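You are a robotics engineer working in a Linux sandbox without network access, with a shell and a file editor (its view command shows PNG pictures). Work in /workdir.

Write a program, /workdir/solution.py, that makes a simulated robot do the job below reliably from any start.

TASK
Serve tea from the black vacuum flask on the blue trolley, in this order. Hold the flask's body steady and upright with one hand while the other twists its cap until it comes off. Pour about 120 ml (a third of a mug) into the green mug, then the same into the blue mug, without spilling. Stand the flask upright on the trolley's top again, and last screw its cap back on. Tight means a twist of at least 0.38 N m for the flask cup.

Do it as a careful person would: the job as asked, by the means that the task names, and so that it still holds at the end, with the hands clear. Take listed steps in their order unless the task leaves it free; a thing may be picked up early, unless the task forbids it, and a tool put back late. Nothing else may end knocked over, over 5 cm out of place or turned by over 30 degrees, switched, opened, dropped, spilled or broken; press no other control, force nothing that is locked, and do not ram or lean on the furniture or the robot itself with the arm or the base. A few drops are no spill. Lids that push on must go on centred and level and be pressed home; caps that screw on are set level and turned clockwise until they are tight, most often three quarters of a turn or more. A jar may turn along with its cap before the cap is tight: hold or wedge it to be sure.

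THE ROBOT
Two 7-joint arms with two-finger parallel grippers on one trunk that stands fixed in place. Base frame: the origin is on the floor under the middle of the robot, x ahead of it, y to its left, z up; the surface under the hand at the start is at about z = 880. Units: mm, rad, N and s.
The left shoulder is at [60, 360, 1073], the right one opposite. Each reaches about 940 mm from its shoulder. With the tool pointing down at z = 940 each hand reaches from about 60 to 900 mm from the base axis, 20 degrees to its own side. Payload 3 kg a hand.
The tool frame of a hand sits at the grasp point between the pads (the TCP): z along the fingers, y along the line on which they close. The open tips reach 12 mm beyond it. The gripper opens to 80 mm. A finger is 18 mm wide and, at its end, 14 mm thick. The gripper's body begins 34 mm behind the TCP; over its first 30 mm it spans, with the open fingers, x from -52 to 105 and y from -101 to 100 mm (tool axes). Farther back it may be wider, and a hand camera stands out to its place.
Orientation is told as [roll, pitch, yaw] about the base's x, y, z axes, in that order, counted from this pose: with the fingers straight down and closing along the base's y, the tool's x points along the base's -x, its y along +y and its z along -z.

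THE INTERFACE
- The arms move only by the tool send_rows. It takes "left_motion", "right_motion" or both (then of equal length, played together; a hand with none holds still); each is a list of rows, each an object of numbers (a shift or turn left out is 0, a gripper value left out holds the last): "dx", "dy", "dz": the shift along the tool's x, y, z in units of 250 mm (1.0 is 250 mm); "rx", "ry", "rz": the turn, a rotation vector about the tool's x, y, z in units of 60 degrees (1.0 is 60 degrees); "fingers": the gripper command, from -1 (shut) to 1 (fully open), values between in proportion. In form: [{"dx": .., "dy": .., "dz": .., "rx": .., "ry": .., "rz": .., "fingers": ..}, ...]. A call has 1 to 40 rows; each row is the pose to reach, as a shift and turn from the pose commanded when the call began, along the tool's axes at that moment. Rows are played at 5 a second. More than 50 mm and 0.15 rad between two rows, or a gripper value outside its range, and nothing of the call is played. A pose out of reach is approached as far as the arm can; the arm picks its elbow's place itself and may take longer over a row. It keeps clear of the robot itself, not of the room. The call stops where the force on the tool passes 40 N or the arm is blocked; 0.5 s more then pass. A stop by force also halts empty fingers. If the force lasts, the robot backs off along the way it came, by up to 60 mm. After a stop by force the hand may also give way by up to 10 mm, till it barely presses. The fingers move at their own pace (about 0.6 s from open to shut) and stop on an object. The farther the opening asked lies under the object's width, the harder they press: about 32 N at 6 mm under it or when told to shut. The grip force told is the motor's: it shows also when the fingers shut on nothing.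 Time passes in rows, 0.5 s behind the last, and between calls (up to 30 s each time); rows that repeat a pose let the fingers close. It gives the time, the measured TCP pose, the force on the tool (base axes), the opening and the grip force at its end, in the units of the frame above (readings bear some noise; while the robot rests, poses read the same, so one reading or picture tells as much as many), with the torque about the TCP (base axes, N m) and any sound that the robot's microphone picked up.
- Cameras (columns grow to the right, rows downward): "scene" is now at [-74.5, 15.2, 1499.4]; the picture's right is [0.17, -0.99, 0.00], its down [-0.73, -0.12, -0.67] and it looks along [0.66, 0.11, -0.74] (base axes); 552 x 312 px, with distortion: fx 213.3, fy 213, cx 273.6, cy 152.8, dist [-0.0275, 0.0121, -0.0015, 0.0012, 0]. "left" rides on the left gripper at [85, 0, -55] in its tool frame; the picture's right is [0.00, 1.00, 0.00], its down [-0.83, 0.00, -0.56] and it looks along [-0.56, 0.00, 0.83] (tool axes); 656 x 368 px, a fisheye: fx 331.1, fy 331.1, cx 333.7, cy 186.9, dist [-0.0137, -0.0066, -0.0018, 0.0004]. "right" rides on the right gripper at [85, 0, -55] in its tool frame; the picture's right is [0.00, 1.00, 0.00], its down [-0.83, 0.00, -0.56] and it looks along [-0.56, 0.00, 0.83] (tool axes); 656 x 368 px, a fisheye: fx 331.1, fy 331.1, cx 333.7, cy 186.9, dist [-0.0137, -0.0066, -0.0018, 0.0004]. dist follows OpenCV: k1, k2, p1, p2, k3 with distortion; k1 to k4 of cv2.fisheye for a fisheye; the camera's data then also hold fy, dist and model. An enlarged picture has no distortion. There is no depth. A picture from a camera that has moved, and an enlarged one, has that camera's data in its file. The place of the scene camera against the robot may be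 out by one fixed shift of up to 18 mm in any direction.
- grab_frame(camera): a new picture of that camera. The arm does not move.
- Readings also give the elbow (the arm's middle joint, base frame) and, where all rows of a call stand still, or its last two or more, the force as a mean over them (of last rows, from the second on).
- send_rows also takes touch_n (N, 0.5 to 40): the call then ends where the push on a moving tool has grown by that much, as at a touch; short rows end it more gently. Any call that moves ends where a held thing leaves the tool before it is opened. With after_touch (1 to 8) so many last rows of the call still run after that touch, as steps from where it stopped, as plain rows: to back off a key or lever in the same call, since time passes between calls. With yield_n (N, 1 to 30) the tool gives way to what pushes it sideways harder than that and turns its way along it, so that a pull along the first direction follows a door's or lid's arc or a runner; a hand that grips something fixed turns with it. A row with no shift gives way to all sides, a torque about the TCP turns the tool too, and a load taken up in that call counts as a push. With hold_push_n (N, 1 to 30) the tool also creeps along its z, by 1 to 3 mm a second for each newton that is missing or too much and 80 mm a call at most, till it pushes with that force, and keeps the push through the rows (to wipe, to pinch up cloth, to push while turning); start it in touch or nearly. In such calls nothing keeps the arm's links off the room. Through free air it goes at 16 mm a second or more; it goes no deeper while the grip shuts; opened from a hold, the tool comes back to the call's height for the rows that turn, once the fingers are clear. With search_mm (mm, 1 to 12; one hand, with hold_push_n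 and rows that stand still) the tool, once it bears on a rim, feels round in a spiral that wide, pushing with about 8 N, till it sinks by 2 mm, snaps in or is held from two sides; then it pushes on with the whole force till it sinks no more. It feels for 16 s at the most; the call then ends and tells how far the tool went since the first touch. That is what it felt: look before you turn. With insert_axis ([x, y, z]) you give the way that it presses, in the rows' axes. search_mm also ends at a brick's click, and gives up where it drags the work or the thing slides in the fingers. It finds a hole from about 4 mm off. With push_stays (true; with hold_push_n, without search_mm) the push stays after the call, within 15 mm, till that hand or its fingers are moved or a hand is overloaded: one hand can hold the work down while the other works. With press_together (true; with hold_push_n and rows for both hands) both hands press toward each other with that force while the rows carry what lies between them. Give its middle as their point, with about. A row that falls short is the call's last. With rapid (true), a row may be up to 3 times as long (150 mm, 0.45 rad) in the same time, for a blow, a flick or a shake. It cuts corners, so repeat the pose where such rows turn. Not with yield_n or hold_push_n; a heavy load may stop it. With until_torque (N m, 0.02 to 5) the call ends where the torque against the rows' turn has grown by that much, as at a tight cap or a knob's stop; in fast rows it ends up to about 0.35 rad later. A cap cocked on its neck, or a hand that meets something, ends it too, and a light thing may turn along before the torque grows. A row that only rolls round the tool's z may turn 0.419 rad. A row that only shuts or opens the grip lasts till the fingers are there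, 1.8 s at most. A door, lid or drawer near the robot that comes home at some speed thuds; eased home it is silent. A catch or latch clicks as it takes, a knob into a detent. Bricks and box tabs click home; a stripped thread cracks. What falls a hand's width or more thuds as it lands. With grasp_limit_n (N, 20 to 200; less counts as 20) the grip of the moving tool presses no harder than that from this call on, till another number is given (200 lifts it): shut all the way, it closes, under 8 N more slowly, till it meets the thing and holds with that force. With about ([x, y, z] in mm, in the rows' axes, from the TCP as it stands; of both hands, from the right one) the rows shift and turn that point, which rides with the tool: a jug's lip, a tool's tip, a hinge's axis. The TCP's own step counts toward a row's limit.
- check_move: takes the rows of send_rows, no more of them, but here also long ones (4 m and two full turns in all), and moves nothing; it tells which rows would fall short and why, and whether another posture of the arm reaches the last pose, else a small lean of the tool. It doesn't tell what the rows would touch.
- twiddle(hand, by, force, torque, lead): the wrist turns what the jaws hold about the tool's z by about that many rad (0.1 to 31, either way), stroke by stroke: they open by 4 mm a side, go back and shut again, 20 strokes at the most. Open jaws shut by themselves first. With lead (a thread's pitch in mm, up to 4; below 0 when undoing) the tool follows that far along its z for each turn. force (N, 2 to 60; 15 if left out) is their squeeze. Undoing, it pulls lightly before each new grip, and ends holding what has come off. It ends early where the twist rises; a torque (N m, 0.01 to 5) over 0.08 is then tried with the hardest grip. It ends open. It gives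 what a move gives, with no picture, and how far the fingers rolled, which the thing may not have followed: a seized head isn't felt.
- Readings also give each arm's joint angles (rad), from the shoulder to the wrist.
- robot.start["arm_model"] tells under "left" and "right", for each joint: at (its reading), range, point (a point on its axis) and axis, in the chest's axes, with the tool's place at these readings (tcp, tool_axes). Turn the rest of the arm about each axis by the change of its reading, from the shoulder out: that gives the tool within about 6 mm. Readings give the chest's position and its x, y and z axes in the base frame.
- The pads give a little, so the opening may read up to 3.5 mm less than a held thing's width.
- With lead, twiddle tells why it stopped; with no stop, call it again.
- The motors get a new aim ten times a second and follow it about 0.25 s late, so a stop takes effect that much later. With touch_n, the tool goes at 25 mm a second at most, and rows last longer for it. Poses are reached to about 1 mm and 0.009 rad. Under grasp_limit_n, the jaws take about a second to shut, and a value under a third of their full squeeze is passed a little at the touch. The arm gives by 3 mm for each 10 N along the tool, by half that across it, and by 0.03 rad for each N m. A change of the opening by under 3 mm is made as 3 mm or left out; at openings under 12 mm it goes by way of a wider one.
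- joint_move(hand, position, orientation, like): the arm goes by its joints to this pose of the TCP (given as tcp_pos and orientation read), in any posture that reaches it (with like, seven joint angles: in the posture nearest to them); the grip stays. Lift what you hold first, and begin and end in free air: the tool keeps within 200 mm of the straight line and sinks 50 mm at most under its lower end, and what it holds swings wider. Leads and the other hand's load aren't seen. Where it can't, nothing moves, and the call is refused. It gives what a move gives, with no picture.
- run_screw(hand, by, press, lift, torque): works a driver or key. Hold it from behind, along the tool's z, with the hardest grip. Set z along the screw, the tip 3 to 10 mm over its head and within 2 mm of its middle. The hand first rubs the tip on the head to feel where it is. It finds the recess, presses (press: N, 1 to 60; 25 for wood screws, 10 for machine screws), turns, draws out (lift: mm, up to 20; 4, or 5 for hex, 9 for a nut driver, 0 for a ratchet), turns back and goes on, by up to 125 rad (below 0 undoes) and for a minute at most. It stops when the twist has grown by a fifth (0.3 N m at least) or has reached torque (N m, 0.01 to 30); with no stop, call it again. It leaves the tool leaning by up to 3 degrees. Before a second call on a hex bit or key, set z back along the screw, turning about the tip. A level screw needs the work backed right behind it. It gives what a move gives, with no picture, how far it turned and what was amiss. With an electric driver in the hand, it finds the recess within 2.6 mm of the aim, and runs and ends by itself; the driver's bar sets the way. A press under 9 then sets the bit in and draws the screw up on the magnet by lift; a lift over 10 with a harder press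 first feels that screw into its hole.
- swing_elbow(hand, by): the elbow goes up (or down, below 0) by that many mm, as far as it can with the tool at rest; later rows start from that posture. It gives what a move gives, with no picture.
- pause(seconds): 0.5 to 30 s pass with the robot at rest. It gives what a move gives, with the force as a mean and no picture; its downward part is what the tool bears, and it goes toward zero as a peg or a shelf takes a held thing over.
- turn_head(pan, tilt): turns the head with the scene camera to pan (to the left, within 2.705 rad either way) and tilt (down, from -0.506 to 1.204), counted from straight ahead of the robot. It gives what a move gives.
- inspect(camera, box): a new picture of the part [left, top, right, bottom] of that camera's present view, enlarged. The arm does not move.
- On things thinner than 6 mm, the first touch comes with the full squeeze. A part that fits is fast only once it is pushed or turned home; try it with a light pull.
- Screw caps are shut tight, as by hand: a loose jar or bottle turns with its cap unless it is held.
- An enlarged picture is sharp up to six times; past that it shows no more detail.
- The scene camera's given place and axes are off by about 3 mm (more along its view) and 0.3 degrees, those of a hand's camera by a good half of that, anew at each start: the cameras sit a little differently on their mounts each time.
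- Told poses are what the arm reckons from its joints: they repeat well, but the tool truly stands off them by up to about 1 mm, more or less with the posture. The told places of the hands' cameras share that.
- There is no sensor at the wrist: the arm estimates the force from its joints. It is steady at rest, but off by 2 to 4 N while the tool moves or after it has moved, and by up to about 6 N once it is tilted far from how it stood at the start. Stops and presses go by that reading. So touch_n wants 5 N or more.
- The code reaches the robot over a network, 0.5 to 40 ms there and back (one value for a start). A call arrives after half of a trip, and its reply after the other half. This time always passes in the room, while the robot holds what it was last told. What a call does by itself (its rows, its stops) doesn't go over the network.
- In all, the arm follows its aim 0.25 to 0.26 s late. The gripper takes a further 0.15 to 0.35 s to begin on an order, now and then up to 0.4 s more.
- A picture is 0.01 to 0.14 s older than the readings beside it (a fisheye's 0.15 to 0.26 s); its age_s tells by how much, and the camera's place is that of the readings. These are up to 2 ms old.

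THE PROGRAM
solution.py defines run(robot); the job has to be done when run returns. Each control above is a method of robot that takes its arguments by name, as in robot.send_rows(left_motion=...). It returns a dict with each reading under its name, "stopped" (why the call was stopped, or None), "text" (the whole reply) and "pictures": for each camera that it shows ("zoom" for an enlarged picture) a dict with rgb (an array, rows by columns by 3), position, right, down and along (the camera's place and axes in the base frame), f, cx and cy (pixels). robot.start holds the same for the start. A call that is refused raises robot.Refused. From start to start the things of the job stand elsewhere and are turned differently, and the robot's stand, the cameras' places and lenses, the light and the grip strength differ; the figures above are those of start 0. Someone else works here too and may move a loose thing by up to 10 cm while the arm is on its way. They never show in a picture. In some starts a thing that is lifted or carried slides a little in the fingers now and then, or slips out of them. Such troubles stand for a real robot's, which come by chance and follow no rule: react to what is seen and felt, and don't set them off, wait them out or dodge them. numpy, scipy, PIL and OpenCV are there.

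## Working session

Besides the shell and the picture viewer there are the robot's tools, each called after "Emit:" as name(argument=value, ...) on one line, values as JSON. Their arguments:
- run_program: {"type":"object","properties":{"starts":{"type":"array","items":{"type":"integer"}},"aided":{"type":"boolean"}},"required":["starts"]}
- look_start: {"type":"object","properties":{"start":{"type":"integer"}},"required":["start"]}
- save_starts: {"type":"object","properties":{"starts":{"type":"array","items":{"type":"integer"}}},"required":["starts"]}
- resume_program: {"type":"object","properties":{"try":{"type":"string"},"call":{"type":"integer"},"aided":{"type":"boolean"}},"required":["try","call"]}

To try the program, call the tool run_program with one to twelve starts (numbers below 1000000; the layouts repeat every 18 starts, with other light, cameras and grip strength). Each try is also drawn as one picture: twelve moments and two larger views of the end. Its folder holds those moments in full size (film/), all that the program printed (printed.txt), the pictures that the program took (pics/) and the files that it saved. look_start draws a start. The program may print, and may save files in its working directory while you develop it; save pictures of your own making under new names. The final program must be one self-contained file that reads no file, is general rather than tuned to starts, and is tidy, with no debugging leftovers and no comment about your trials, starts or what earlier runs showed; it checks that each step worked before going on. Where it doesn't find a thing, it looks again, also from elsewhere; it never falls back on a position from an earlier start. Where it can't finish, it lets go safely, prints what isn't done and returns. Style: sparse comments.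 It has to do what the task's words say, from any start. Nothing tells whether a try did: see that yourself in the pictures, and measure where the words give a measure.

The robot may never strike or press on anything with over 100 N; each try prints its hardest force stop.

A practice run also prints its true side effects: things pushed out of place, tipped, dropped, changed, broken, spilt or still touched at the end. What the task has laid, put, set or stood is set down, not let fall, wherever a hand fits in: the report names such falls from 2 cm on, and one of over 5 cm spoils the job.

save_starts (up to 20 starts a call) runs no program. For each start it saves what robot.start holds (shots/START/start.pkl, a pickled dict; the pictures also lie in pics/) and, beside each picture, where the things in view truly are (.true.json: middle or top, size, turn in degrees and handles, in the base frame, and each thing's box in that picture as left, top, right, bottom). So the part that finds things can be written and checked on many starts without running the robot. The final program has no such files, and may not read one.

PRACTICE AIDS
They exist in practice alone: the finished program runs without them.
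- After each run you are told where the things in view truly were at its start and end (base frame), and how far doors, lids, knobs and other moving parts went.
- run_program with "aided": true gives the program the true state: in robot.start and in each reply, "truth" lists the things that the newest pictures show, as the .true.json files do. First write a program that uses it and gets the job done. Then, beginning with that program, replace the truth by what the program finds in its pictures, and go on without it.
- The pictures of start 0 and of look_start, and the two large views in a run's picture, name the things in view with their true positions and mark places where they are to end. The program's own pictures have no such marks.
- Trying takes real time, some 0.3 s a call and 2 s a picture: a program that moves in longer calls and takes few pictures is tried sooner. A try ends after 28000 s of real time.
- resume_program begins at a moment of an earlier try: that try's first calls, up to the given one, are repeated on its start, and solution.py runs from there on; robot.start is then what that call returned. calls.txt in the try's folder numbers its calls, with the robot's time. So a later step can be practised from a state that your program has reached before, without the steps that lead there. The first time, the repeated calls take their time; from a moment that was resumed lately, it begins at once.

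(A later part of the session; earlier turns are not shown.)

```bash
cd /workdir; ls; ls dev dev/src; wc -l dev/src/*; cat dev/src/a_geo.py
```

```text
dev
pics
runs
shots
solution.py
start0
dev:
build.sh
dbg.py
e1.py
e10.py
e2.py
e3.py
e4.py
e5.py
e6.py
e7.py
e8.py
e9.py
h.py
kin.py
lg.py
mk.sh
mot.py
o.png
plan.py
r1.py
r2.py
r3.py
rel.py
see.py
see2.py
sheet.py
src
src_v1
t1.py
t10.py
t11.py
t12.py
t13.py
t14.py
t15.py
t16.py
t17.py
t18.py
t19.py
t2.py
t20.py
t21.py
t22.py
t23.py
t24.py
t25.py
t26.py
t3.py
t4.py
t5.py
t6.py
t7.py
t8.py
t9.py
util.py

dev/src:
a_geo.py
b_vis.py
c_plan.py
d_job.py
z_spy.py
  111 dev/src/a_geo.py
  268 dev/src/b_vis.py
  306 dev/src/c_plan.py
  655 dev/src/d_job.py
   81 dev/src/z_spy.py
 1421 total
"""Serves tea from the vacuum flask: the right hand holds and pours, the left works the cap and watches the mugs."""
import cv2
import numpy as np
from scipy.ndimage import gaussian_filter1d, map_coordinates, maximum_filter
from scipy.optimize import least_squares
from scipy.spatial import KDTree
from scipy.spatial.transform import Rotation

# Sizes in mm; heights count from a thing's foot.
MAT_HALF, ROUGH_TOP = np.array([284.0, 224.0]), 880.0
FLASK_R, FLASK_H, SHOULDER_H, NECK_R, MOUTH_R = 37.5, 238.0, 185.0, 26.0, 23.7
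CAPPED_H, CAP_H, CAP_R, CAP_RIM_R = 250.0, 63.0, 36.0, 38.5
MUG_R, MUG_H, HANDLE_R, HANDLE_H = 43.0, 80.0, 75.0, 74.0
RIM_R, RIM_H, BORE_R, BORE_DEPTH = 41.25, 79.2, 38.7, 73.2
GRIP_H, GRIP_DEPTH, CAP_DEPTH, CLEARANCE, CAP_TO_FLASK = 120.0, 5.5, 26.0, 17.0, 165.0
PORTION, ML_PER_MM = 120.0, np.pi * BORE_R ** 2 / 1000
FIRST_TILT, LAST_TILT = 50.0, 104.0
COLOURS = ("green", "blue")
POSTS = {"cap": [(CAP_RIM_R, CAP_H)], **dict.fromkeys(COLOURS, [(MUG_R, MUG_H), (HANDLE_R, HANDLE_H)])}

UP = np.array([0.0, 0.0, 1.0])
HOME_AXES = np.diag([-1.0, 1.0, -1.0])
CAMERA = np.array([85.0, 0.0, -55.0])
SIDE_POSTURE = np.array([0.15, 0.17, 0.08, 2.49, 1.77, 1.45, -2.67])
WRIST_CLOCKWISE, WRIST_MIDDLE, WRIST_ANTICLOCKWISE = -2.8, -1.2, 1.3


# Geometry. A pose is a position and a matrix whose columns are the axes.

def unit(v):
    return v / np.linalg.norm(v, axis=-1, keepdims=True)


def apart(a, b):
    return float(np.linalg.norm(a - b))


def heading(angle):
    return np.array([np.cos(angle), np.sin(angle), 0.0])


def bearing_of(v):
    return float(np.arctan2(v[1], v[0]))


def wrapped(angle):
    return (angle + np.pi) % (2 * np.pi) - np.pi


def spin(axis, angle):
    x, y, z = axis
    k = np.array([[0, -z, y], [z, 0, -x], [-y, x, 0]])
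    return np.eye(3) + np.sin(angle) * k + (1 - np.cos(angle)) * (k @ k)


def rotvec(R):
    return Rotation.from_matrix(R).as_rotvec()


def side_axes(azimuth):
    z = heading(azimuth)
    return np.c_[-UP, np.cross(z, -UP), z]


def down_axes(azimuth):
    x = heading(azimuth)
    return np.c_[x, np.cross(-UP, x), -UP]


def placed(points, pose):
    return points @ pose[1].T + pose[0]


def raised(pose, height):
    return pose[0] + height * UP, pose[1]


def upright(xy, z, azimuth):
    return np.r_[xy, z], spin(UP, azimuth)


def lattice(*values):
    return np.stack(np.meshgrid(*values, indexing="ij"), -1).reshape(-1, len(values)).astype(float)


def around(span, step):
    return np.arange(-span, span + step / 2, step)


def circle(centre, radius, angles):
    radius, angles = np.broadcast_arrays(radius, angles)
    return centre + np.stack([radius * np.cos(angles), radius * np.sin(angles), 0 * angles], -1)


def full_turn(n):
    return np.arange(n) * 2 * np.pi / n


def rings(radii_heights, n):
    return np.vstack([circle(h * UP, r, full_turn(n)) for r, h in radii_heights])


def close(a, b, mm, rad):
    return apart(a[0], b[0]) <= mm and np.linalg.norm(rotvec(b[1] @ a[1].T)) <= rad


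def steps(a, b, mm, rad):
    turn = rotvec(b[1] @ a[1].T)
    n = max(1, int(np.ceil(max(apart(a[0], b[0]) / mm, np.linalg.norm(turn) / rad))))
    return [(a[0] + s * (b[0] - a[0]), Rotation.from_rotvec(s * turn).as_matrix() @ a[1])
            for s in np.arange(1, n + 1) / n]
```

```bash
cd /workdir; cat dev/src/b_vis.py
```

```text
# Pictures

def project(pic, points):
    d = points - pic["position"]
    x, y, z = d @ pic["right"], d @ pic["down"], d @ pic["along"]
    if pic.get("model") == "fisheye":
        r = np.hypot(x, y) + 1e-9
        angle = np.arctan2(r, z)
        s = angle * np.polyval([*pic["dist"][::-1], 1], angle * angle) / r
        u, v = x * s, y * s
    else:
        u, v = x / np.maximum(z, 1e-3), y / np.maximum(z, 1e-3)
        if pic.get("model") == "radial":
            k1, k2, p1, p2, k3 = pic["dist"]
            r2 = u * u + v * v
            g = np.polyval([k3, k2, k1, 1], r2)
            u, v = u * g + 2 * p1 * u * v + p2 * (r2 + 2 * u * u), v * g + p1 * (r2 + 2 * v * v) + 2 * p2 * u * v
    return np.stack([pic["cx"] + pic["f"] * u, pic["cy"] + pic.get("fy", pic["f"]) * v], -1)


def at_height(eye, points, z):
    return eye + (points - eye) * (z - eye[2]) / (points[..., 2:] - eye[2])


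def inside(pic, px):
    return ((px > 2) & (px < np.array(pic["rgb"].shape[1::-1]) - 3)).all(-1)


def box_round(pic, point, half):
    middle, r = project(pic, point), half * pic["f"] / apart(point, pic["position"])
    size = pic["rgb"].shape[1::-1]
    return [int(v) for v in np.clip([middle - r, middle + r], 0, size).ravel()]


def sample(image, px):
    planes = image.reshape(*image.shape[:2], -1)
    where = px.reshape(-1, 2).T[::-1]
    values = [map_coordinates(planes[..., k], where, order=1, mode="nearest") for k in range(planes.shape[2])]
    return np.stack(values, -1).reshape(*px.shape[:-1], *image.shape[2:])


def log_colours(pic, blur=0.8):
    return np.log(cv2.GaussianBlur(pic["rgb"].astype(np.float32), (0, 0), blur) + 8)


def level_view(pic, centre, half, step):
    """The picture as a map of a level square: its points, their log colours and which of them are in view."""
    side = around(half, step)
    points = (centre + lattice(side, side, [0])).reshape(len(side), len(side), 3)
    px = project(pic, points)
    return points, sample(log_colours(pic), px), inside(pic, px)


def edge_field(pic, blur=0.9):
    """Colour gradients (rows, columns, x|y, colour) with smooth shading taken out."""
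    image = np.sqrt(pic["rgb"].astype(np.float32) + 10)
    image = cv2.GaussianBlur(image, (0, 0), blur) - 0.8 * cv2.GaussianBlur(image, (0, 0), 4 * blur)
    return np.stack(np.gradient(image, axis=(0, 1))[::-1], 2)


def edge_strength(pic, field, curves, soft):
    """How clearly, from 0 to 1, an edge of the picture runs along each of the curves (..., points, 3)."""
    px = project(pic, curves)
    along = unit(np.gradient(px, axis=-2) + 1e-9)
    g = sample(field, px)
    across = np.linalg.norm(g[..., 0, :] * along[..., 1:] - g[..., 1, :] * along[..., :1], axis=-1)
    lengthwise = np.linalg.norm(g[..., 0, :] * along[..., :1] + g[..., 1, :] * along[..., 1:], axis=-1)
    clear = np.maximum(0, across - lengthwise)
    return (clear / (clear + soft) * inside(pic, px)).mean(-1)


def flanks(eye, points, axes, radius, lengths):
    """The two outline edges of cylinders as seen from the eye: (cylinder, side, length, 3)."""
    w = points - eye
    w = w - (w * axes).sum(-1, keepdims=True) * axes
    s = np.minimum(radius / np.linalg.norm(w, axis=-1, keepdims=True), 0.99)
    back, out = -radius * s * unit(w), radius * np.sqrt(1 - s * s) * np.cross(axes, unit(w))
    ends = np.stack([points + back + out, points + back - out], -2)
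    return ends[..., None, :] + lengths[:, None] * np.broadcast_to(axes, points.shape)[..., None, None, :]


def far_arcs(eye, centres, radius, spread):
    """Arcs of level circles on the side away from the eye, or with a negative radius on the near side."""
    away = np.arctan2(centres[:, 1] - eye[1], centres[:, 0] - eye[0])
    return circle(centres[:, None], radius, away[:, None] + np.linspace(-spread, spread, 15))


def mount_shift(pic, tool, opening):
    """How far a hand camera sits from its nominal place, from the edges of the pads in its picture."""
    s = np.linspace(0.12, 0.88, 10)[:, None]
    corner = np.array([11.25, opening / 2 + 7.8, -6.05])
    one = np.stack([corner + s * [0, 0, 16.7], corner + s[::-1] * [-18, 0, 0]])
    edges = np.concatenate([one, one[:, ::-1] * [1, -1, 1]])
    grey = np.sqrt(cv2.GaussianBlur(pic["rgb"].astype(np.float32).mean(2), (0, 0), 1.0) + 5)
    slope = np.dstack(np.gradient(grey)[::-1])
    best = np.zeros(3)
    for span, step in ((7, 0.5), (0.6, 0.1)):
        shifts = best + lattice(*[around(span, step)] * 3)
        px = project(pic, placed(edges - shifts[:, None, None], tool))
        along, g = unit(px[..., -1, :] - px[..., 0, :]), sample(slope, px).mean(-2)
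        clear = np.sqrt(np.maximum(g[..., 1] * along[..., 0] - g[..., 0] * along[..., 1], 0))
        k = clear.sum(1).argmax()
        best = shifts[k]
    return best if clear[k].min() > 0.5 else None


def trolley_in(pic, near, half):
    """Middle and turn of the trolley's top, from the blue rim round its mat."""
    points, colours, seen = level_view(pic, near, half, 3.0)
    blue = (np.clip(2 * (colours[..., 2] - colours[..., :2].max(-1)), 0, 1) * seen).astype(np.float32)
    side = around(384, 3.0)
    cells = lattice(side, side).reshape(len(side), len(side), 2)
    best = 0.3, None
    for turn in np.radians(around(30, 2)):
        out = (np.abs(cells @ spin(UP, turn)[:2, :2]) - MAT_HALF).max(-1)
        rim, mat = np.abs(out - 5) < 5, np.abs(out + 7) < 5
        fit = cv2.filter2D(blue, -1, (rim / rim.sum() - mat / mat.sum()).astype(np.float32), borderType=0)
        if fit.max() > best[0]:
            best = fit.max(), (points.reshape(-1, 3)[fit.argmax(), :2], turn)
    return best[1]


def fit_rim(pic, centre):
    """Middle of a mug's rim, from the edge between its white inside and its dark lip; and the share of it seen."""
    grey = cv2.GaussianBlur(pic["rgb"].astype(np.float32).mean(2), (0, 0), 0.9)
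    angles, eye = full_turn(90), pic["position"]
    for span in (7.0, 2.5):
        spokes = circle(centre, RIM_R + around(span, 0.1), angles[:, None])
        px = project(pic, spokes)
        fall = -np.gradient(sample(grey, px), axis=1) * inside(pic, px)
        strong = fall.max(1) > max(0.1, 0.2 * np.percentile(fall.max(1), 75))
        if strong.sum() < 20:
            return centre, 0.0
        edge = spokes[np.arange(len(angles)), fall.argmax(1)][strong]
        fit = least_squares(lambda c: np.linalg.norm(at_height(eye, edge, c[2]) - c, axis=1) - RIM_R,
                            centre, loss="cauchy", f_scale=span / 8)
        centre = fit.x
    return centre, float((np.abs(fit.fun) < 1.0).sum() / len(angles))


def mugs_in(pic, near, half):
    """The middles of the mugs' rims by colour, at the height of near and within half of it."""
    points, colours, seen = level_view(pic, near, half + 50, 2.0)
    light = colours.min(-1)

    def shifted(radius, angle):
        return np.roll(light, np.round(-radius / 2 * heading(angle)[:2]).astype(int), (0, 1))
    drops = [shifted(36, a) - np.minimum(shifted(43, a), shifted(46, a)) for a in full_turn(24)]
    score = np.clip(drops, -0.2, 0.6).mean(0) * seen
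    peaks = (score == maximum_filter(score, 25)) & (score > 0.25)
    found = {}
    for guess in points[peaks][np.argsort(-score[peaks])[:6]]:
        centre, share = fit_rim(pic, guess)
        px = project(pic, circle(centre, np.arange(45, 75, 2.0), full_turn(90)[:, None]))
        r, g, b = np.moveaxis(sample(log_colours(pic), px), -1, 0)
        tints = {"green": ((g - r > 0.3) & (g - b > 0.25)).mean(), "blue": ((g - r > 0.3) & (b - g > 0.3)).mean()}
        colour = max(tints, key=tints.get)
        if share > 0.5 and abs(centre[2] - near[2]) < 35 and tints[colour] > 0.005:
            found.setdefault(colour, at_height(pic["position"], centre, near[2]))
    return found


def dark_and_grey(pic, points):
    colours = sample(log_colours(pic, 1.5), project(pic, points))
    return ((colours.max(-1) < np.log(150)) & (np.ptp(colours, axis=-1) < 0.3)).mean(-1)


def flask_from_above(pic, feet):
    """Which of the feet the capped flask stands on, by its outline; or None."""
    field, eye = edge_field(pic), pic["position"]
    for _ in range(2):
        feet = feet[dark_and_grey(pic, feet[:, None] + np.linspace(20, 235, 12)[:, None] * UP) > 0.9]
        if not len(feet):
            return None
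        sides = edge_strength(pic, field, flanks(eye, feet, UP, FLASK_R - 0.5, np.linspace(15, 235, 20)), 0.1)
        crown = edge_strength(pic, field, far_arcs(eye, feet + (CAPPED_H - 4) * UP, CAP_R - 3, 1.2), 0.1)
        score = (sides.sum(1) + sides.min(1) + 2 * crown) / 5
        best = feet[score.argmax()]
        feet = best + lattice(around(6, 1), around(6, 1), [0])
    return best if score.max() > 0.55 else None


def cap_in(pic, feet):
    """Which of the feet the cap stands on, by the edges of its crown and its rim; or None."""
    field, eye = edge_field(pic, 1.4), pic["position"]
    for _ in range(2):
        feet = feet[dark_and_grey(pic, feet[:, None] + rings([(26, CAP_H), (26, 0)], 6)) > 0.9]
        if not len(feet):
            return None
        crown = edge_strength(pic, field, far_arcs(eye, feet + (CAP_H - 5) * UP, CAP_R - 2.5, 1.7), 0.04)
        rim = edge_strength(pic, field, far_arcs(eye, feet, -CAP_RIM_R, 1.3), 0.04)
        score = (2 * crown + rim) / 3
        best = feet[score.argmax()]
        feet = best + lattice(around(4, 0.5), around(4, 0.5), [0])
    return best if score.max() > 0.5 else None


def flask_ahead(pic, guess, span):
    """Foot of the capped flask as a hand beside it sees it, from its edges and the black seam under the cap."""
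    field, grey, eye = edge_field(pic), log_colours(pic).mean(-1), pic["position"]
    for step in (max(0.5, span / 70), 0.25):
        feet = guess + lattice(around(span, step), around(span, step), [0])
        feet = feet[np.linalg.norm((feet - eye)[:, :2], axis=1) > FLASK_R + 50]
        below, seam, above = (sample(grey, project(pic, far_arcs(eye, feet + h * UP, -FLASK_R, 0.9)))
                              for h in (SHOULDER_H - 8, SHOULDER_H - 2, SHOULDER_H + 4))
        dark = np.clip(np.minimum(below, above) - seam, 0, 0.6).mean(1) / 0.6
        feet, dark = feet[dark > 0.4], dark[dark > 0.4]
        if not len(feet):
            return None
        sides = edge_strength(pic, field, flanks(eye, feet, UP, FLASK_R, np.linspace(55, 175, 30)), 0.3)
        score = dark * np.sqrt(sides.prod(1))
        guess, span = feet[score.argmax()], 4.0
    return guess if score.max() > 0.3 else None


def flask_in_hand(pic, tool):
    """Where the flask's axis passes the pads and its direction, in the tool frame; and how clear its edges are."""
    lengths = np.linspace(-78, -18, 40)
    depths, leans = lattice(np.arange(-4, 24, 0.25), np.arange(-0.32, 0.2, 0.006)).T
    points, axes = depths[:, None] * UP, unit(leans[:, None] * UP - [1, 0, 0])
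    eye = (pic["position"] - tool[0]) @ tool[1]
    edges = flanks(eye, points, axes, FLASK_R, lengths)
    sides = edge_strength(pic, edge_field(pic), placed(edges, tool), 0.15)
    # Each edge fixes a plane through the camera that touches the flask.
    normals = []
    for side, k in enumerate(sides.argmax(0)):
        n = unit(np.cross(*(edges[k, side, [0, -1]] - eye)))
        normals.append(n * np.sign(n @ (points[k] - eye)))
    axis = unit(np.cross(*normals))
    point = np.linalg.solve([*normals, [1, 0, 0]], [FLASK_R + n @ eye for n in normals] + [0])
    return point, -np.sign(axis[0]) * axis, float(sides.max(0).min())


def mouth_shift(pic, flask, shifts):
    """By which of the shifts, in the flask's own axes, its bright mouth ring lies off its expected place."""
    grey = log_colours(pic, 1.2).mean(-1)
    inner, ring, outer = (sample(grey, project(pic, placed(circle((shifts + FLASK_H * UP)[:, None], r, full_turn(40)),
                                                             flask))) for r in (MOUTH_R - 3.2, MOUTH_R, MOUTH_R + 3.2))
    score = np.clip(ring - np.maximum(inner, outer), -0.1, 0.7).mean(1)
    return shifts[score.argmax()] if score.max() > 0.25 else None


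def cap_hangs_low(pic, tool):
    """Whether the far edge of the cap's top shows between the fingers."""
    arcs = circle(np.arange(-4, 16, 0.5)[:, None, None] * UP, CAP_R - 3, np.pi + np.linspace(-0.8, 0.8, 30))
    return edge_strength(pic, edge_field(pic), placed(arcs, tool), 0.15).max() > 0.5


def tea_in(pic, rim):
    """Millilitres in a mug, from the height at which the tea meets its far wall."""
    angles = bearing_of(rim - pic["position"]) + np.linspace(-0.85, 0.85, 45)
    depths = np.arange(86, 8, -0.25)
    wall = circle(rim, BORE_R, angles) - depths[:, None, None] * UP
    red, _, blue = np.median(sample(log_colours(pic, 1.0), project(pic, wall)), axis=1).T
    tint = red - blue - np.percentile(red - blue, 15)
    brown = np.cumsum(np.clip(tint - 0.25, -0.1, 0.1))
    if brown.max() < 0.5:
        return 0.0
    first = max(0, int(brown.argmax()) - 8)
    line = depths[first + gaussian_filter1d(blue, 2, order=1)[first:first + 40].argmax()]
    return max(1.0, float(BORE_DEPTH - line) * ML_PER_MM)


def tea_if_in_place(pic, rim):
    seen, share = fit_rim(pic, rim)
    return tea_in(pic, rim) if share > 0.35 and apart(seen[:2], rim[:2]) < 6 else None
```

```bash
cd /workdir; cat dev/src/c_plan.py
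```

```text
# Models and plans

HAND_SKIN = np.vstack([
    lattice([-10, 10], [-54, 54], [12]), lattice([-10, 10], [-68, 68], [-24]),
    lattice([-32, 32], [-75, -38, 0, 38, 75], [-34, -66, -100]), lattice([-24, 24], [-101, 101], [-34, -66, -100]),
    lattice([-52], [-30, 30], [-40, -90]), lattice([65, 105], [-26, 26], [-34, -80]),
    rings([(48, -120), (52, -160), (55, -200), (55, -240), (55, -280)], 8)])
HAND_BALLS = np.array([[0, -65, -65, 50], [0, 0, -70, 55], [0, 65, -65, 50], [82, 0, -58, 38], [0, -45, -8, 28],
                       [0, 45, -8, 28], [0, 0, 8, 48], [0, 0, -140, 55], [0, 0, -220, 65]], float)
FLASK_SKIN = rings([(FLASK_R, h) for h in np.linspace(0, SHOULDER_H, 7)]
                   + [(NECK_R, h) for h in np.linspace(205, FLASK_H, 3)], 16)


class Arm:
    def __init__(self, start, hand):
        model, chest = start["arm_model"][hand], np.array(start["chest position"])
        self.zero = np.array(model["at"])
        self.low, self.high = np.array(model["range"]).T
        self.low[3] = 0.45  # The elbow is at full stretch here, well before its stop.
        self.points, self.axes = np.array(model["point"]) + chest, unit(np.array(model["axis"]))
        self.tcp = np.array(model["tcp"]) + chest
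        self.tool = Rotation.from_matrix(np.array(model["tool_axes"]).T).as_matrix()

    def forward(self, q):
        R, t = np.eye(3), np.zeros(3)
        points, axes = np.empty((7, 3)), np.empty((7, 3))
        for i in range(7):
            points[i], axes[i] = R @ self.points[i] + t, R @ self.axes[i]
            R = R @ spin(self.axes[i], q[i] - self.zero[i])
            t = points[i] - R @ self.points[i]
        return (R @ self.tcp + t, R @ self.tool), points, axes

    def solve(self, pose, q, rounds):
        mid, half = (self.low + self.high) / 2, (self.high - self.low) / 2
        for n in range(rounds):
            (p, R), points, axes = self.forward(q)
            error = np.r_[(pose[0] - p) / 300, rotvec(pose[1] @ R.T)]
            if np.linalg.norm(error) < 2e-3 and n > 1:
                return q
            J = np.vstack([np.cross(axes, p - points).T / 300, axes.T])
            inverse = J.T @ np.linalg.inv(J @ J.T + 1e-3 * np.eye(6))
            relief = -0.15 * ((q - mid) / half) ** 5 * (n < rounds // 3)
            dq = inverse @ error + relief - inverse @ (J @ relief)
            q = np.clip(q + dq * min(1, 0.4 / (np.abs(dq).max() + 1e-9)), self.low, self.high)
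        return None

    def trace(self, q, poses):
        """Joint angles along the poses, or None where the arm cannot follow them."""
        path = []
        for pose in poses:
            q = self.solve(pose, q, 14 if path else 40)
            if q is None:
                return None
            path.append(q)

    def margin(self, path):
        return -1.0 if path is None else float(np.minimum(path - self.low, self.high - path).min())

    def balls(self, q):
        tool, joints, _ = self.forward(q)
        forearm = np.linspace(joints[3], joints[5], 6)
        return np.vstack([np.c_[placed(HAND_BALLS[:, :3], tool), HAND_BALLS[:, 3]], np.c_[forearm, np.full(6, 75)]])


def ball_gap(a, b):
    return float((np.linalg.norm(a[:, None, :3] - b[:, :3], axis=2) - a[:, None, 3] - b[:, 3]).min())


class Trolley:
    def __init__(self, centre, turn):
        self.centre, self.turn, self.top, self.things = centre, turn, ROUGH_TOP, {}

    def point(self, xy, height=0.0):
        return np.r_[xy, self.top + height]

    def overhang(self, xy):
        return (np.abs((xy - self.centre) @ spin(UP, self.turn)[:2, :2]) - MAT_HALF).max(-1)

    def places(self, near, step, inset):
        """Places on the top, nearest first."""
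        places = near + lattice(around(800, step), around(800, step))
        places = places[self.overhang(places) < -inset]
        return places[np.argsort(np.linalg.norm(places - near, axis=1))]

    def posts(self, but=None):
        """The things on the top as cylinders; a mug's handle may be turned any way."""
        return [(xy, r, self.top + h) for name, xy in self.things.items() if name != but for r, h in POSTS[name]]

    def gap(self, points, but=None):
        return min(np.maximum(np.linalg.norm(points[:, :2] - xy, axis=1) - r, points[:, 2] - z).min()
                   for xy, r, z in self.posts(but))

    def rise(self, points, over):
        """How far the points have to go up to pass that far over the top and the things on it."""
        floor = np.full(len(points), self.top)
        for xy, r, z in self.posts():
            near = np.linalg.norm(points[:, :2] - xy, axis=1) < r + 12
            floor[near] = np.maximum(floor[near], z)
        return float((floor + over - points[:, 2]).max())


class Hold:
    """How the flask sits in the right hand: the height of the grip, its axis's depth and lean in the pads."""

    def __init__(self, height=GRIP_H, depth=GRIP_DEPTH, lean=0.0):
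        self.height, self.depth, self.lean = height, depth, lean
        self.axes = spin([0, 1, 0], lean) @ side_axes(0).T
        self.foot = depth * UP - height * self.axes[:, 2]

    def slid(self, mm):
        return Hold(self.height + mm, self.depth, self.lean)

    def flask(self, tool):
        return placed(self.foot, tool), tool[1] @ self.axes

    def tool(self, flask):
        R = flask[1] @ self.axes.T
        return flask[0] - R @ self.foot, R

    def skin(self, flask):
        return np.vstack([placed(FLASK_SKIN, flask), placed(HAND_SKIN, self.tool(flask))])

    def balls(self, arm, q):
        middles = placed(np.linspace(25, 215, 4)[:, None] * UP, self.flask(arm.forward(q)[0]))
        return np.vstack([arm.balls(q), np.c_[middles, np.full(4, 45)]])


class Pour:
    """Flask poses that bring the lip over a mug as the flask tilts (degrees) toward a bearing."""

    def __init__(self, trolley, hold, mug, bearing, hand_side):
        self.bearing, self.hand_side = bearing, hand_side
        self.lip = trolley.point(mug, MUG_H + 18) - 8 * heading(bearing)
        self.tilts = np.linspace(FIRST_TILT, LAST_TILT, 10)
        self.lifts = np.array([max(0.0, trolley.rise(hold.skin(self.lowest(t)), 13)) for t in self.tilts])
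        foot = self.at(FIRST_TILT)[0]
        self.early = np.linspace(0, FIRST_TILT, 6)
        self.feet = np.array([foot + UP * trolley.rise(hold.skin((foot, self.axes(t))), CLEARANCE)
                              for t in self.early[:-1]] + [foot])

    def axes(self, tilt):
        return spin(np.cross(UP, heading(self.bearing)), np.radians(tilt)) @ spin(UP, self.bearing + self.hand_side)

    def lowest(self, tilt):
        R = self.axes(tilt)
        return self.lip - R @ (FLASK_H * UP + NECK_R * heading(-self.hand_side)), R

    def at(self, tilt):
        if tilt < FIRST_TILT:
            return np.array([np.interp(tilt, self.early, c) for c in self.feet.T]), self.axes(tilt)
        return raised(self.lowest(tilt), np.interp(tilt, self.tilts, self.lifts))

    def between(self, a, b, step):
        return [self.at(t) for t in np.linspace(a, b, 1 + max(1, int(np.ceil(abs(b - a) / step))))[1:]]


def carry_path(trolley, hold, a, b):
    """Flask poses from a to b, as low as the things on the top allow, and the greatest lift among them."""
    way = [a] + steps(a, b, 12, 0.05)
    need = np.array([max(0.0, trolley.rise(hold.skin(f), CLEARANCE)) for f in way])
    index = np.arange(len(way))
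    lifts = [(need - 8.0 * np.maximum(0, np.abs(index - k) - 1)).max() for k in index]
    marks = [a] + [raised(f, h) for f, h in zip(way, lifts)] + [b]
    poses = [f for m, n in zip(marks, marks[1:]) if not close(m, n, 0.3, 0.005) for f in steps(m, n, 16, 0.06)]
    return poses or [b], max(lifts)


def backed(tool, mm):
    return tool[0] - mm * tool[1][:, 2], tool[1]


def hand_gap(trolley, tool, standoff):
    return trolley.gap(np.vstack([placed(HAND_SKIN, backed(tool, d)) for d in np.linspace(0, standoff, 8)]))


def plan_grasp(arm, trolley, xy):
    """The side from which to take the flask, and from how far off; or None."""
    options = []
    for azimuth, standoff in lattice(np.radians(np.arange(30, 156, 5)), [210, 140, 75]):
        tool = Hold().tool(upright(xy, trolley.top, azimuth))
        gap = hand_gap(trolley, tool, standoff)
        if gap > -15:
            margin = arm.margin(arm.trace(SIDE_POSTURE, [backed(tool, d) for d in np.linspace(standoff, 0, 4)]))
            score = min(gap, 25) / 12 + 3 * min(margin, 0.45) + standoff / 200 - 0.4 * abs(azimuth - np.pi / 2)
            options += [(score, azimuth, standoff)] * (margin > 0.05)
    return max(options)[1:] if options else None


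def cap_pose(trolley, xy):
    return trolley.point(xy, CAPPED_H - CAP_DEPTH), down_axes(np.radians(30))


def cap_in_reach(arm, q, trolley, xy):
    seat = cap_pose(trolley, xy)
    return arm.margin(arm.trace(q, [raised(seat, 100), raised(seat, 50), seat])) > 0.3


def plan_stand(arm, q, trolley, hold, here, near, suits):
    """An upright flask pose on the top, as near to a place as the other things and the arm allow; or None."""
    places = trolley.places(near, 20, 55)
    options = lattice(np.arange(len(places)), np.radians(np.arange(50, 141, 10)))
    index, azimuths = options[:, 0].astype(int), options[:, 1]
    costs = (np.linalg.norm(places - near, axis=1)[index] / 100 + 0.4 * np.abs(azimuths - np.pi / 2)
             + 0.3 * np.abs(azimuths - bearing_of(here[1][:, 0])))
    unsuited = set()
    for k in np.argsort(costs):
        spot = upright(places[index[k]], trolley.top, azimuths[k])
        tool = Hold().tool(spot)
        if index[k] in unsuited or trolley.gap(placed(FLASK_SKIN, spot)) < 25 or hand_gap(trolley, tool, 90) < 15:
            continue
        if not suits(spot[0][:2]):
            unsuited.add(index[k])
        elif arm.margin(arm.trace(q, steps(hold.tool(here), tool, 60, 0.25) + [backed(tool, 90)])) > 0.08:
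            return spot
    return None


def plan_pour(arm, q, trolley, hold, here, mug):
    """The lowest pour that the arm follows with ease, and its joint angles over the tilt; or None."""
    options = []
    for bearing, hand_side in np.radians(lattice(np.arange(-20, 181, 10), np.arange(-60, 76, 15))):
        if 40 < np.degrees(bearing + hand_side) < 165:
            pour = Pour(trolley, hold, mug, bearing, hand_side)
            cost = (pour.lifts[4:8].mean() / 25 + (pour.feet[:, 2].max() - trolley.top) / 150
                    + max(0.0, trolley.overhang(pour.feet[0, :2]) + 30) / 100 + 0.15 * abs(abs(hand_side) - 0.7))
            options.append((cost, pour))
    lowest, best = np.inf, None
    for cost, pour in sorted(options, key=lambda option: option[0]):
        if cost > lowest:
            break
        way, lift = carry_path(trolley, hold, here, pour.at(0))
        tilting = pour.between(0, LAST_TILT, 8)
        path = arm.trace(q, [hold.tool(f) for f in way[::-4][::-1] + tilting])
        if path is not None:
            cost += (lift / 200 + 6 * max(0.0, 0.4 - arm.margin(path[-len(tilting):]))
                     + 3 * max(0.0, 0.2 - arm.margin(path)))
            if cost < lowest:
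                lowest, best = cost, (pour, path[-len(tilting) - 1:])
    return best


def swept_in_serving(arm, q, trolley, hold, home):
    """Points that the flask and the right hand will pass low over the top."""
    poses = [home]
    for colour in COLOURS:
        plan = plan_pour(arm, q, trolley, hold, poses[-1], trolley.things[colour])
        if plan:
            pour, q = plan[0], plan[1][0]
            poses += carry_path(trolley, hold, poses[-1], pour.at(0))[0] + pour.between(LAST_TILT, 0, 8)
    poses += carry_path(trolley, hold, poses[-1], home)[0]
    points = np.vstack([hold.skin(f) for f in poses])
    return points[points[:, 2] < trolley.top + CAP_H + CLEARANCE]


def plan_cap_grip(arm, q, trolley, xy, obstacles, room):
    """The left hand's pose round the cap where it stands on the top, with that much room; or None."""
    highest, best = -np.inf, None
    for azimuth in np.radians(np.arange(-45, 211, 15)):
        pose = trolley.point(xy, CAP_H - CAP_DEPTH), down_axes(azimuth)
        gap = trolley.gap(placed(HAND_SKIN, pose), but="cap")
        path = arm.trace(q, [raised(pose, h) for h in (280, 140, 0)]) if gap > room else None
        if arm.margin(path) > 0.1 + room / 100:
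            gap = min(gap, ball_gap(np.vstack([arm.balls(j) for j in path]), obstacles))
            score = min(gap, 50) / 25 + 3 * min(arm.margin(path), 0.5) - 0.2 * abs(azimuth - 1)
            if gap > room and score > highest:
                highest, best = score, pose
    return best


def plan_cap_place(arm, q, trolley, flask, swept, obstacles):
    """The left hand's pose for setting the cap down: near the flask, but out of its way and far from the edges."""
    places = trolley.places(flask, 20, 50)
    distances, in_the_way = np.linalg.norm(places - flask, axis=1), KDTree(swept[:, :2]).query(places)[0]
    costs = distances + 8 * np.maximum(0, 75 - in_the_way) + 1.5 * np.maximum(0, 110 + trolley.overhang(places))
    for room in (25, 5):
        for k in np.argsort(costs):
            if distances[k] > CAP_TO_FLASK and trolley.gap(trolley.point(places[k])[None]) > CAP_RIM_R + room:
                pose = plan_cap_grip(arm, q, trolley, places[k], obstacles, room)
                if pose:
                    return pose
    return None


def view_pose(target, bearing, distance, slope=np.radians(58), off_axis=np.radians(21)):
    """Tool pose whose camera sees the target clear of the fingers."""
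    h = heading(bearing)
    R = spin(np.cross(UP, h), slope + off_axis - np.pi / 2) @ down_axes(bearing + np.pi)
    return target - distance * (h * np.cos(slope) - UP * np.sin(slope)) - R @ CAMERA, R


def plan_view(arm, q, here, target, distances, obstacles, dislike):
    """The bearing and pose from which the left camera best sees a target, clear of the obstacles; or None."""
    highest, best = -np.inf, None
    for bearing, distance in lattice(np.radians(np.arange(-150, 51, 10)), distances):
        pose = view_pose(target, bearing, distance)
        score = -dislike(bearing, placed(CAMERA, pose)) - distance / 400
        path = arm.trace(q, steps(here, pose, 70, 0.3)) if score + 4 > highest else None
        if path is not None:
            gap = ball_gap(np.vstack([arm.balls(j) for j in path]), obstacles)
            score += min(gap, 60) / 25 + 4 * min(arm.margin(path), 0.4)
            if gap > 5 and score > highest:
                highest, best = score, (bearing, pose)
    return best
```

```bash
cd /workdir; sed -n 1,330p dev/src/d_job.py
```

```text
# The robot

class Unfinished(Exception):
    pass


def as_row(base, pose):
    shift, turn = base[1].T @ (pose[0] - base[0]) / 250, rotvec(base[1].T @ pose[1]) / np.radians(60)
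    return dict(zip(("dx", "dy", "dz", "rx", "ry", "rz"), map(float, (*shift, *turn))))


class Body:
    def __init__(self, robot):
        self.robot, self.now, self.mounts = robot, robot.start, {}
        self.arms = {hand: Arm(robot.start, hand) for hand in ("left", "right")}
        for hand in self.arms:
            self.calibrated(hand, robot.start["pictures"][hand])

    def call(self, name, **args):
        reply = getattr(self.robot, name)(**args)
        if "left_tcp_pos" in reply:
            self.now = reply
        return reply

    def read(self, hand, key):
        return np.array(self.now[f"{hand}_{key}"], float)

    def joints(self, hand):
        return self.read(hand, "joint angles")

    def pose(self, hand):
        turn = Rotation.from_euler("xyz", self.read(hand, "orientation"))
        return self.read(hand, "tcp_pos"), turn.as_matrix() @ HOME_AXES

    def holds(self, hand):
        return 60 < self.read(hand, "opening") < 77

    def calibrated(self, camera, picture):
        pic = {**picture, **{k: np.array(picture[k], float) for k in ("position", "right", "down", "along")}}
        if camera in self.arms:
            tool, opening = self.pose(camera), self.read(camera, "opening")
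            if self.mounts.get(camera) is None and opening > 78:
                self.mounts[camera] = mount_shift({**pic, "position": placed(CAMERA, tool)}, tool, opening)
            if self.mounts.get(camera) is not None:
                pic["position"] = placed(CAMERA + self.mounts[camera], tool)
        return pic

    def grab(self, camera):
        return self.calibrated(camera, self.call("grab_frame", camera=camera)["pictures"][camera])

    def look(self, camera):
        self.call("pause", seconds=0.5)
        return self.grab(camera)

    def zoom(self, camera, box):
        return self.calibrated(camera, self.call("inspect", camera=camera, box=box)["pictures"]["zoom"])

    def send(self, hand, rows, **args):
        stopped = self.call("send_rows", **{f"{hand}_motion": rows}, **args)["stopped"]
        if stopped and "left the tool" in stopped:
            self.call("pause", seconds=1)
        return stopped

    def play(self, hand, poses, **args):
        """Moves through the poses; returns why it was stopped, or None."""
        poses = steps(self.pose(hand), poses[0], 45, 0.13) + poses[1:]
        for k in range(0, len(poses), 40):
            base = self.pose(hand)
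            stopped = self.send(hand, [as_row(base, p) for p in poses[k:k + 40]], **args)
            if stopped:
                return stopped
        return None

    def go(self, hand, pose, mm=40.0, rad=0.12, within=4.0):
        for _ in range(3):
            stopped = self.play(hand, steps(self.pose(hand), pose, mm, rad))
            if stopped or close(self.pose(hand), pose, within, within / 100 + 0.003):
                break
        if not close(self.pose(hand), pose, max(within, 4), max(within, 4) / 100):
            raise Unfinished(f"the {hand} hand was held up ({stopped or 'out of reach'})")

    def feel(self, hand, pose, newtons):
        """Moves slowly to the pose; True where it touches something on the way."""
        return bool(self.play(hand, steps(self.pose(hand), pose, 4, 0.04), touch_n=newtons))

    def grip(self, hand, shut):
        self.send(hand, [{"fingers": -1 if shut else 1}] * 2)

    def roll(self, wrist, step=0.38, rise=0.0, **args):
        """Turns the left hand about its own axis until its last joint reads the given angle."""
        turn = (self.joints("left")[6] - wrist) / np.radians(60)
        n = int(np.clip(np.ceil(abs(turn) * np.radians(60) / step), 1, 40))
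        return self.send("left", [{"rz": turn * k / n, "dz": -rise / 250 * k / n} for k in range(1, n + 1)], **args)


# The job

class TeaService(Body):
    def __init__(self, robot):
        super().__init__(robot)
        self.trolley = self.lookout = self.home = None
        self.hold, self.last_tilt = Hold(), None
        self.flask_lifted, self.cap_loose = False, False

    def flask(self):
        return self.hold.flask(self.pose("right"))

    def right_side(self):
        """The right arm and the flask, as obstacles to the left arm."""
        return self.hold.balls(self.arms["right"], self.joints("right"))

    def suits_flask(self, xy):
        cap = self.trolley.things.get("cap")
        return ((cap is None or apart(xy, cap) > CAP_TO_FLASK - 15)
                and cap_in_reach(self.arms["left"], self.joints("left"), self.trolley, xy))

    def park_left(self):
        self.go("left", self.lookout, within=60)

    def aim_left(self, target, distances, obstacles, dislike, tried):
        """Takes the left camera to a view of the target from a side not tried yet."""
        def cost(bearing, eye):
            return dislike(bearing, eye) + 3 * sum(abs(bearing - b) < 0.5 for b in tried)
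        view = plan_view(self.arms["left"], self.joints("left"), self.pose("left"), target, distances, obstacles, cost)
        if view:
            tried.append(view[0])
            self.play("left", steps(self.pose("left"), view[1], 40, 0.12))
        return view is not None

    def look_round(self, xy, tried):
        """A picture of a place on the top, past the right arm."""
        target, obstacles = self.trolley.point(xy, 60), self.right_side()

        def hidden(_, eye):
            return max(0.0, -ball_gap(np.c_[np.linspace(target, eye, 12), np.full(12, 45)], obstacles)) / 20
        self.aim_left(target, [450, 510], obstacles, hidden, tried)
        return self.look("left")

    # Finding things

    def find_trolley(self):
        for pan in (0.0, 0.5, -0.5):
            self.call("turn_head", pan=pan, tilt=0.72)
            found = trolley_in(self.look("scene"), 600 * heading(pan) + ROUGH_TOP * UP, 600)
            if found:
                break
        else:
            raise Unfinished("the trolley is not in sight")
        trolley = self.trolley = Trolley(*found)
        self.lookout = view_pose(trolley.point(trolley.centre - [45, 0], 40), -np.pi / 2, 540, 1.08, 0.47)
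        self.go("right", (trolley.point(trolley.centre - [80, 320], 450), self.pose("right")[1]), within=30)
        self.park_left()
        pic = self.look("left")
        trolley.centre, trolley.turn = trolley_in(pic, trolley.point(trolley.centre), 400) or found
        rims = [fit_rim(self.zoom("left", box_round(pic, rim, 65)), rim) for rim in self.note_mugs(pic).values()]
        heights = [rim[2] - RIM_H for rim, share in rims if share > 0.7]
        trolley.top = np.mean(heights or [trolley.top])

    def note_mugs(self, pic):
        seen = mugs_in(pic, self.trolley.point(self.trolley.centre, RIM_H), 310)
        seen = {colour: rim for colour, rim in seen.items() if self.trolley.overhang(rim[:2]) < 15}
        self.trolley.things.update({colour: rim[:2] for colour, rim in seen.items()})
        return seen

    def note_cap(self, pic):
        """Looks for the cap where it was last, then all over the top; True where it is seen."""
        trolley = self.trolley
        places = trolley.places(trolley.things["cap"], 3, 15)
        for colour in COLOURS:
            places = places[np.linalg.norm(places - trolley.things[colour], axis=1) > MUG_R + CAP_R - 5]
        feet = np.c_[places, np.full(len(places), trolley.top)]
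        for foot in (cap_in(pic, some) for some in (feet[:60], feet)):
            if foot is not None:
                trolley.things["cap"] = foot[:2]
                return True
        return False

    def note_things(self):
        pic = self.look("left")
        seen = set(self.note_mugs(pic))
        return seen | {"cap"} if "cap" in self.trolley.things and self.note_cap(pic) else seen

    def moved_since(self, before):
        return any(apart(self.trolley.things[name], xy) > 10 for name, xy in before.items())

    def find_things(self):
        """Looks over the top from the lookout, and from elsewhere for a mug that is not seen; returns what is seen."""
        seen, tried = self.note_things(), {colour: [] for colour in COLOURS}
        for colour in COLOURS * 3:
            if colour not in seen:
                near = self.trolley.things.get(colour, self.trolley.centre)
                seen |= set(self.note_mugs(self.look_round(near, tried[colour])))
        if any(tried.values()):
            self.park_left()
        if not all(colour in self.trolley.things for colour in COLOURS):
            raise Unfinished("a mug is not in sight")
        return seen

    def find_flask(self, by_hand, tried):
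        trolley = self.trolley
        if by_hand:
            pic = self.look_round(trolley.centre, tried)
            self.park_left()
        else:
            pic = self.zoom("scene", box_round(self.look("scene"), trolley.point(trolley.centre, 80), 380))
        places = trolley.places(trolley.centre, 4, -15)
        return flask_from_above(pic, np.c_[places, np.full(len(places), trolley.top)])

    # Taking, carrying and standing the flask

    def take_flask(self):
        foot, tried = None, []
        for attempt in range(8):
            if foot is None:
                foot = self.find_flask(attempt % 2, tried)
            if foot is not None:
                foot = self.reach_for_flask(foot)
            if self.holds("right"):
                self.home = self.flask()[0][:2]
                return
        raise Unfinished("the flask was not found or could not be gripped")

    def reach_for_flask(self, foot):
        """Tries to grip the flask from the side; returns where it was last seen, or None."""
        trolley, arm, things = self.trolley, self.arms["right"], dict(self.trolley.things)
        plan = plan_grasp(arm, trolley, foot[:2])
        if plan is None:
            return None
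        azimuth, standoff = plan
        tool = Hold().tool(upright(foot[:2], trolley.top, azimuth))
        room, entry = min(10, hand_gap(trolley, tool, standoff) - 5), backed(tool, standoff)
        posture = arm.trace(SIDE_POSTURE, [entry, raised(entry, 150), raised(entry, 290)])
        self.call("joint_move", hand="right", position=list(raised(entry, 290)[0]),
                  orientation=[0, -np.pi / 2, azimuth], like=list(SIDE_POSTURE if posture is None else posture[-1]))
        self.go("right", raised(entry, 150), mm=30)
        self.note_things()
        if not self.moved_since(things):
            self.go("right", entry, mm=25)
            for distance, leeway in ((75, 45), (9, 15)):
                expected, foot = foot, flask_ahead(self.look("right"), foot, 140)
                if foot is None or apart(foot, expected) > leeway:
                    break
                tool = Hold().tool(upright(foot[:2], trolley.top, azimuth))
                if hand_gap(trolley, tool, standoff) < room:
                    break
                self.go("right", backed(tool, max(distance, 55)), mm=25, within=1.0)
            else:
                if not self.feel("right", backed(tool, 9), 9) and self.close_on_flask():
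                    return foot
                self.grip("right", False)
                self.go("right", backed(tool, 55), mm=10)
            self.go("right", entry, mm=25)
        self.go("right", raised(entry, 290))
        return foot

    def close_on_flask(self):
        """Centres the open right hand on the standing flask and grips it."""
        pic, tool = self.look("right"), self.pose("right")
        point, axis, clear = flask_in_hand(pic, tool)
        if clear < 0.45:
            return False
        self.hold = Hold()
        standing = upright(placed(point - 48 * axis, tool)[:2], self.trolley.top, bearing_of(tool[1][:, 2]))
        self.go("right", self.hold.tool(standing), mm=5, rad=0.04, within=0.8)
        self.grip("right", True)
        return self.holds("right")

    def check_hold(self):
        point, axis, clear = flask_in_hand(self.grab("right"), self.pose("right"))
        if not self.holds("right"):
            raise Unfinished("the flask has left the hand")
        lean = np.arcsin(axis[2])
        if clear > 0.45 and (abs(point[2] - self.hold.depth) > 1.5 or abs(lean - self.hold.lean) > 0.02):
            self.hold = Hold(self.hold.height, point[2], lean)

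    def move_flask(self, poses):
        return self.play("right", [self.hold.tool(f) for f in poses])

    def carry(self, poses):
        """Moves the flask a little at a time. Where it slips, it is stood, gripped anew and False is returned."""
        self.flask_lifted = True
        loads = [-self.read("right", "wrist_force")[2]]
        for k in range(0, len(poses), 2):
            stopped = self.move_flask(poses[k:k + 2])
            loads.append(-self.read("right", "wrist_force")[2])
            if stopped or loads[-1] < max(loads[-4:]) - 6.5 or not self.holds("right"):
                self.hold = self.hold.slid(np.clip(self.flask()[0][2] - self.trolley.top, 0, CLEARANCE))
                self.stand_nearby()
                return False
        if not close(self.flask(), poses[-1], 12, 0.08):
            raise Unfinished("the right arm could not follow its path")
        return True

    def way_to_stand(self, near, suits):
        self.check_hold()
        spot = plan_stand(self.arms["right"], self.joints("right"), self.trolley, self.hold, self.flask(), near, suits)
        if spot is None:
            raise Unfinished("there is no free place for the flask")
        return spot, carry_path(self.trolley, self.hold, self.flask(), raised(spot, CLEARANCE))[0]

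    def put_down(self, spot):
        """Lowers the flask until the top bears it, lets it settle and grips it again."""
        self.check_hold()
        self.go("right", self.hold.tool(raised(spot, CLEARANCE)), mm=6, rad=0.04, within=1.5)
        p, R = self.pose("right")
        lowest, before = (self.trolley.point(p[:2], GRIP_H - 7), R), np.inf
        while before - self.pose("right")[0][2] > 3:
            before = self.pose("right")[0][2]
            if not self.feel("right", lowest, 6) and before == p[2]:
                raise Unfinished("the flask did not meet the top")
        self.flask_lifted = False
        self.grip("right", False)
        if not self.close_on_flask():
            raise Unfinished("the flask could not be gripped again")

    def stand_nearby(self):
        spot, way = self.way_to_stand(self.flask()[0][:2], lambda _: True)
        self.move_flask(way)
        self.put_down(spot)

    def stand_flask(self):
        """Stands the flask near its old place, where the left hand can work the cap."""
        for _ in range(6):
            self.find_things()
            things = dict(self.trolley.things)
            spot, way = self.way_to_stand(self.home, self.suits_flask)
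            if self.carry(way):
                self.note_things()
```

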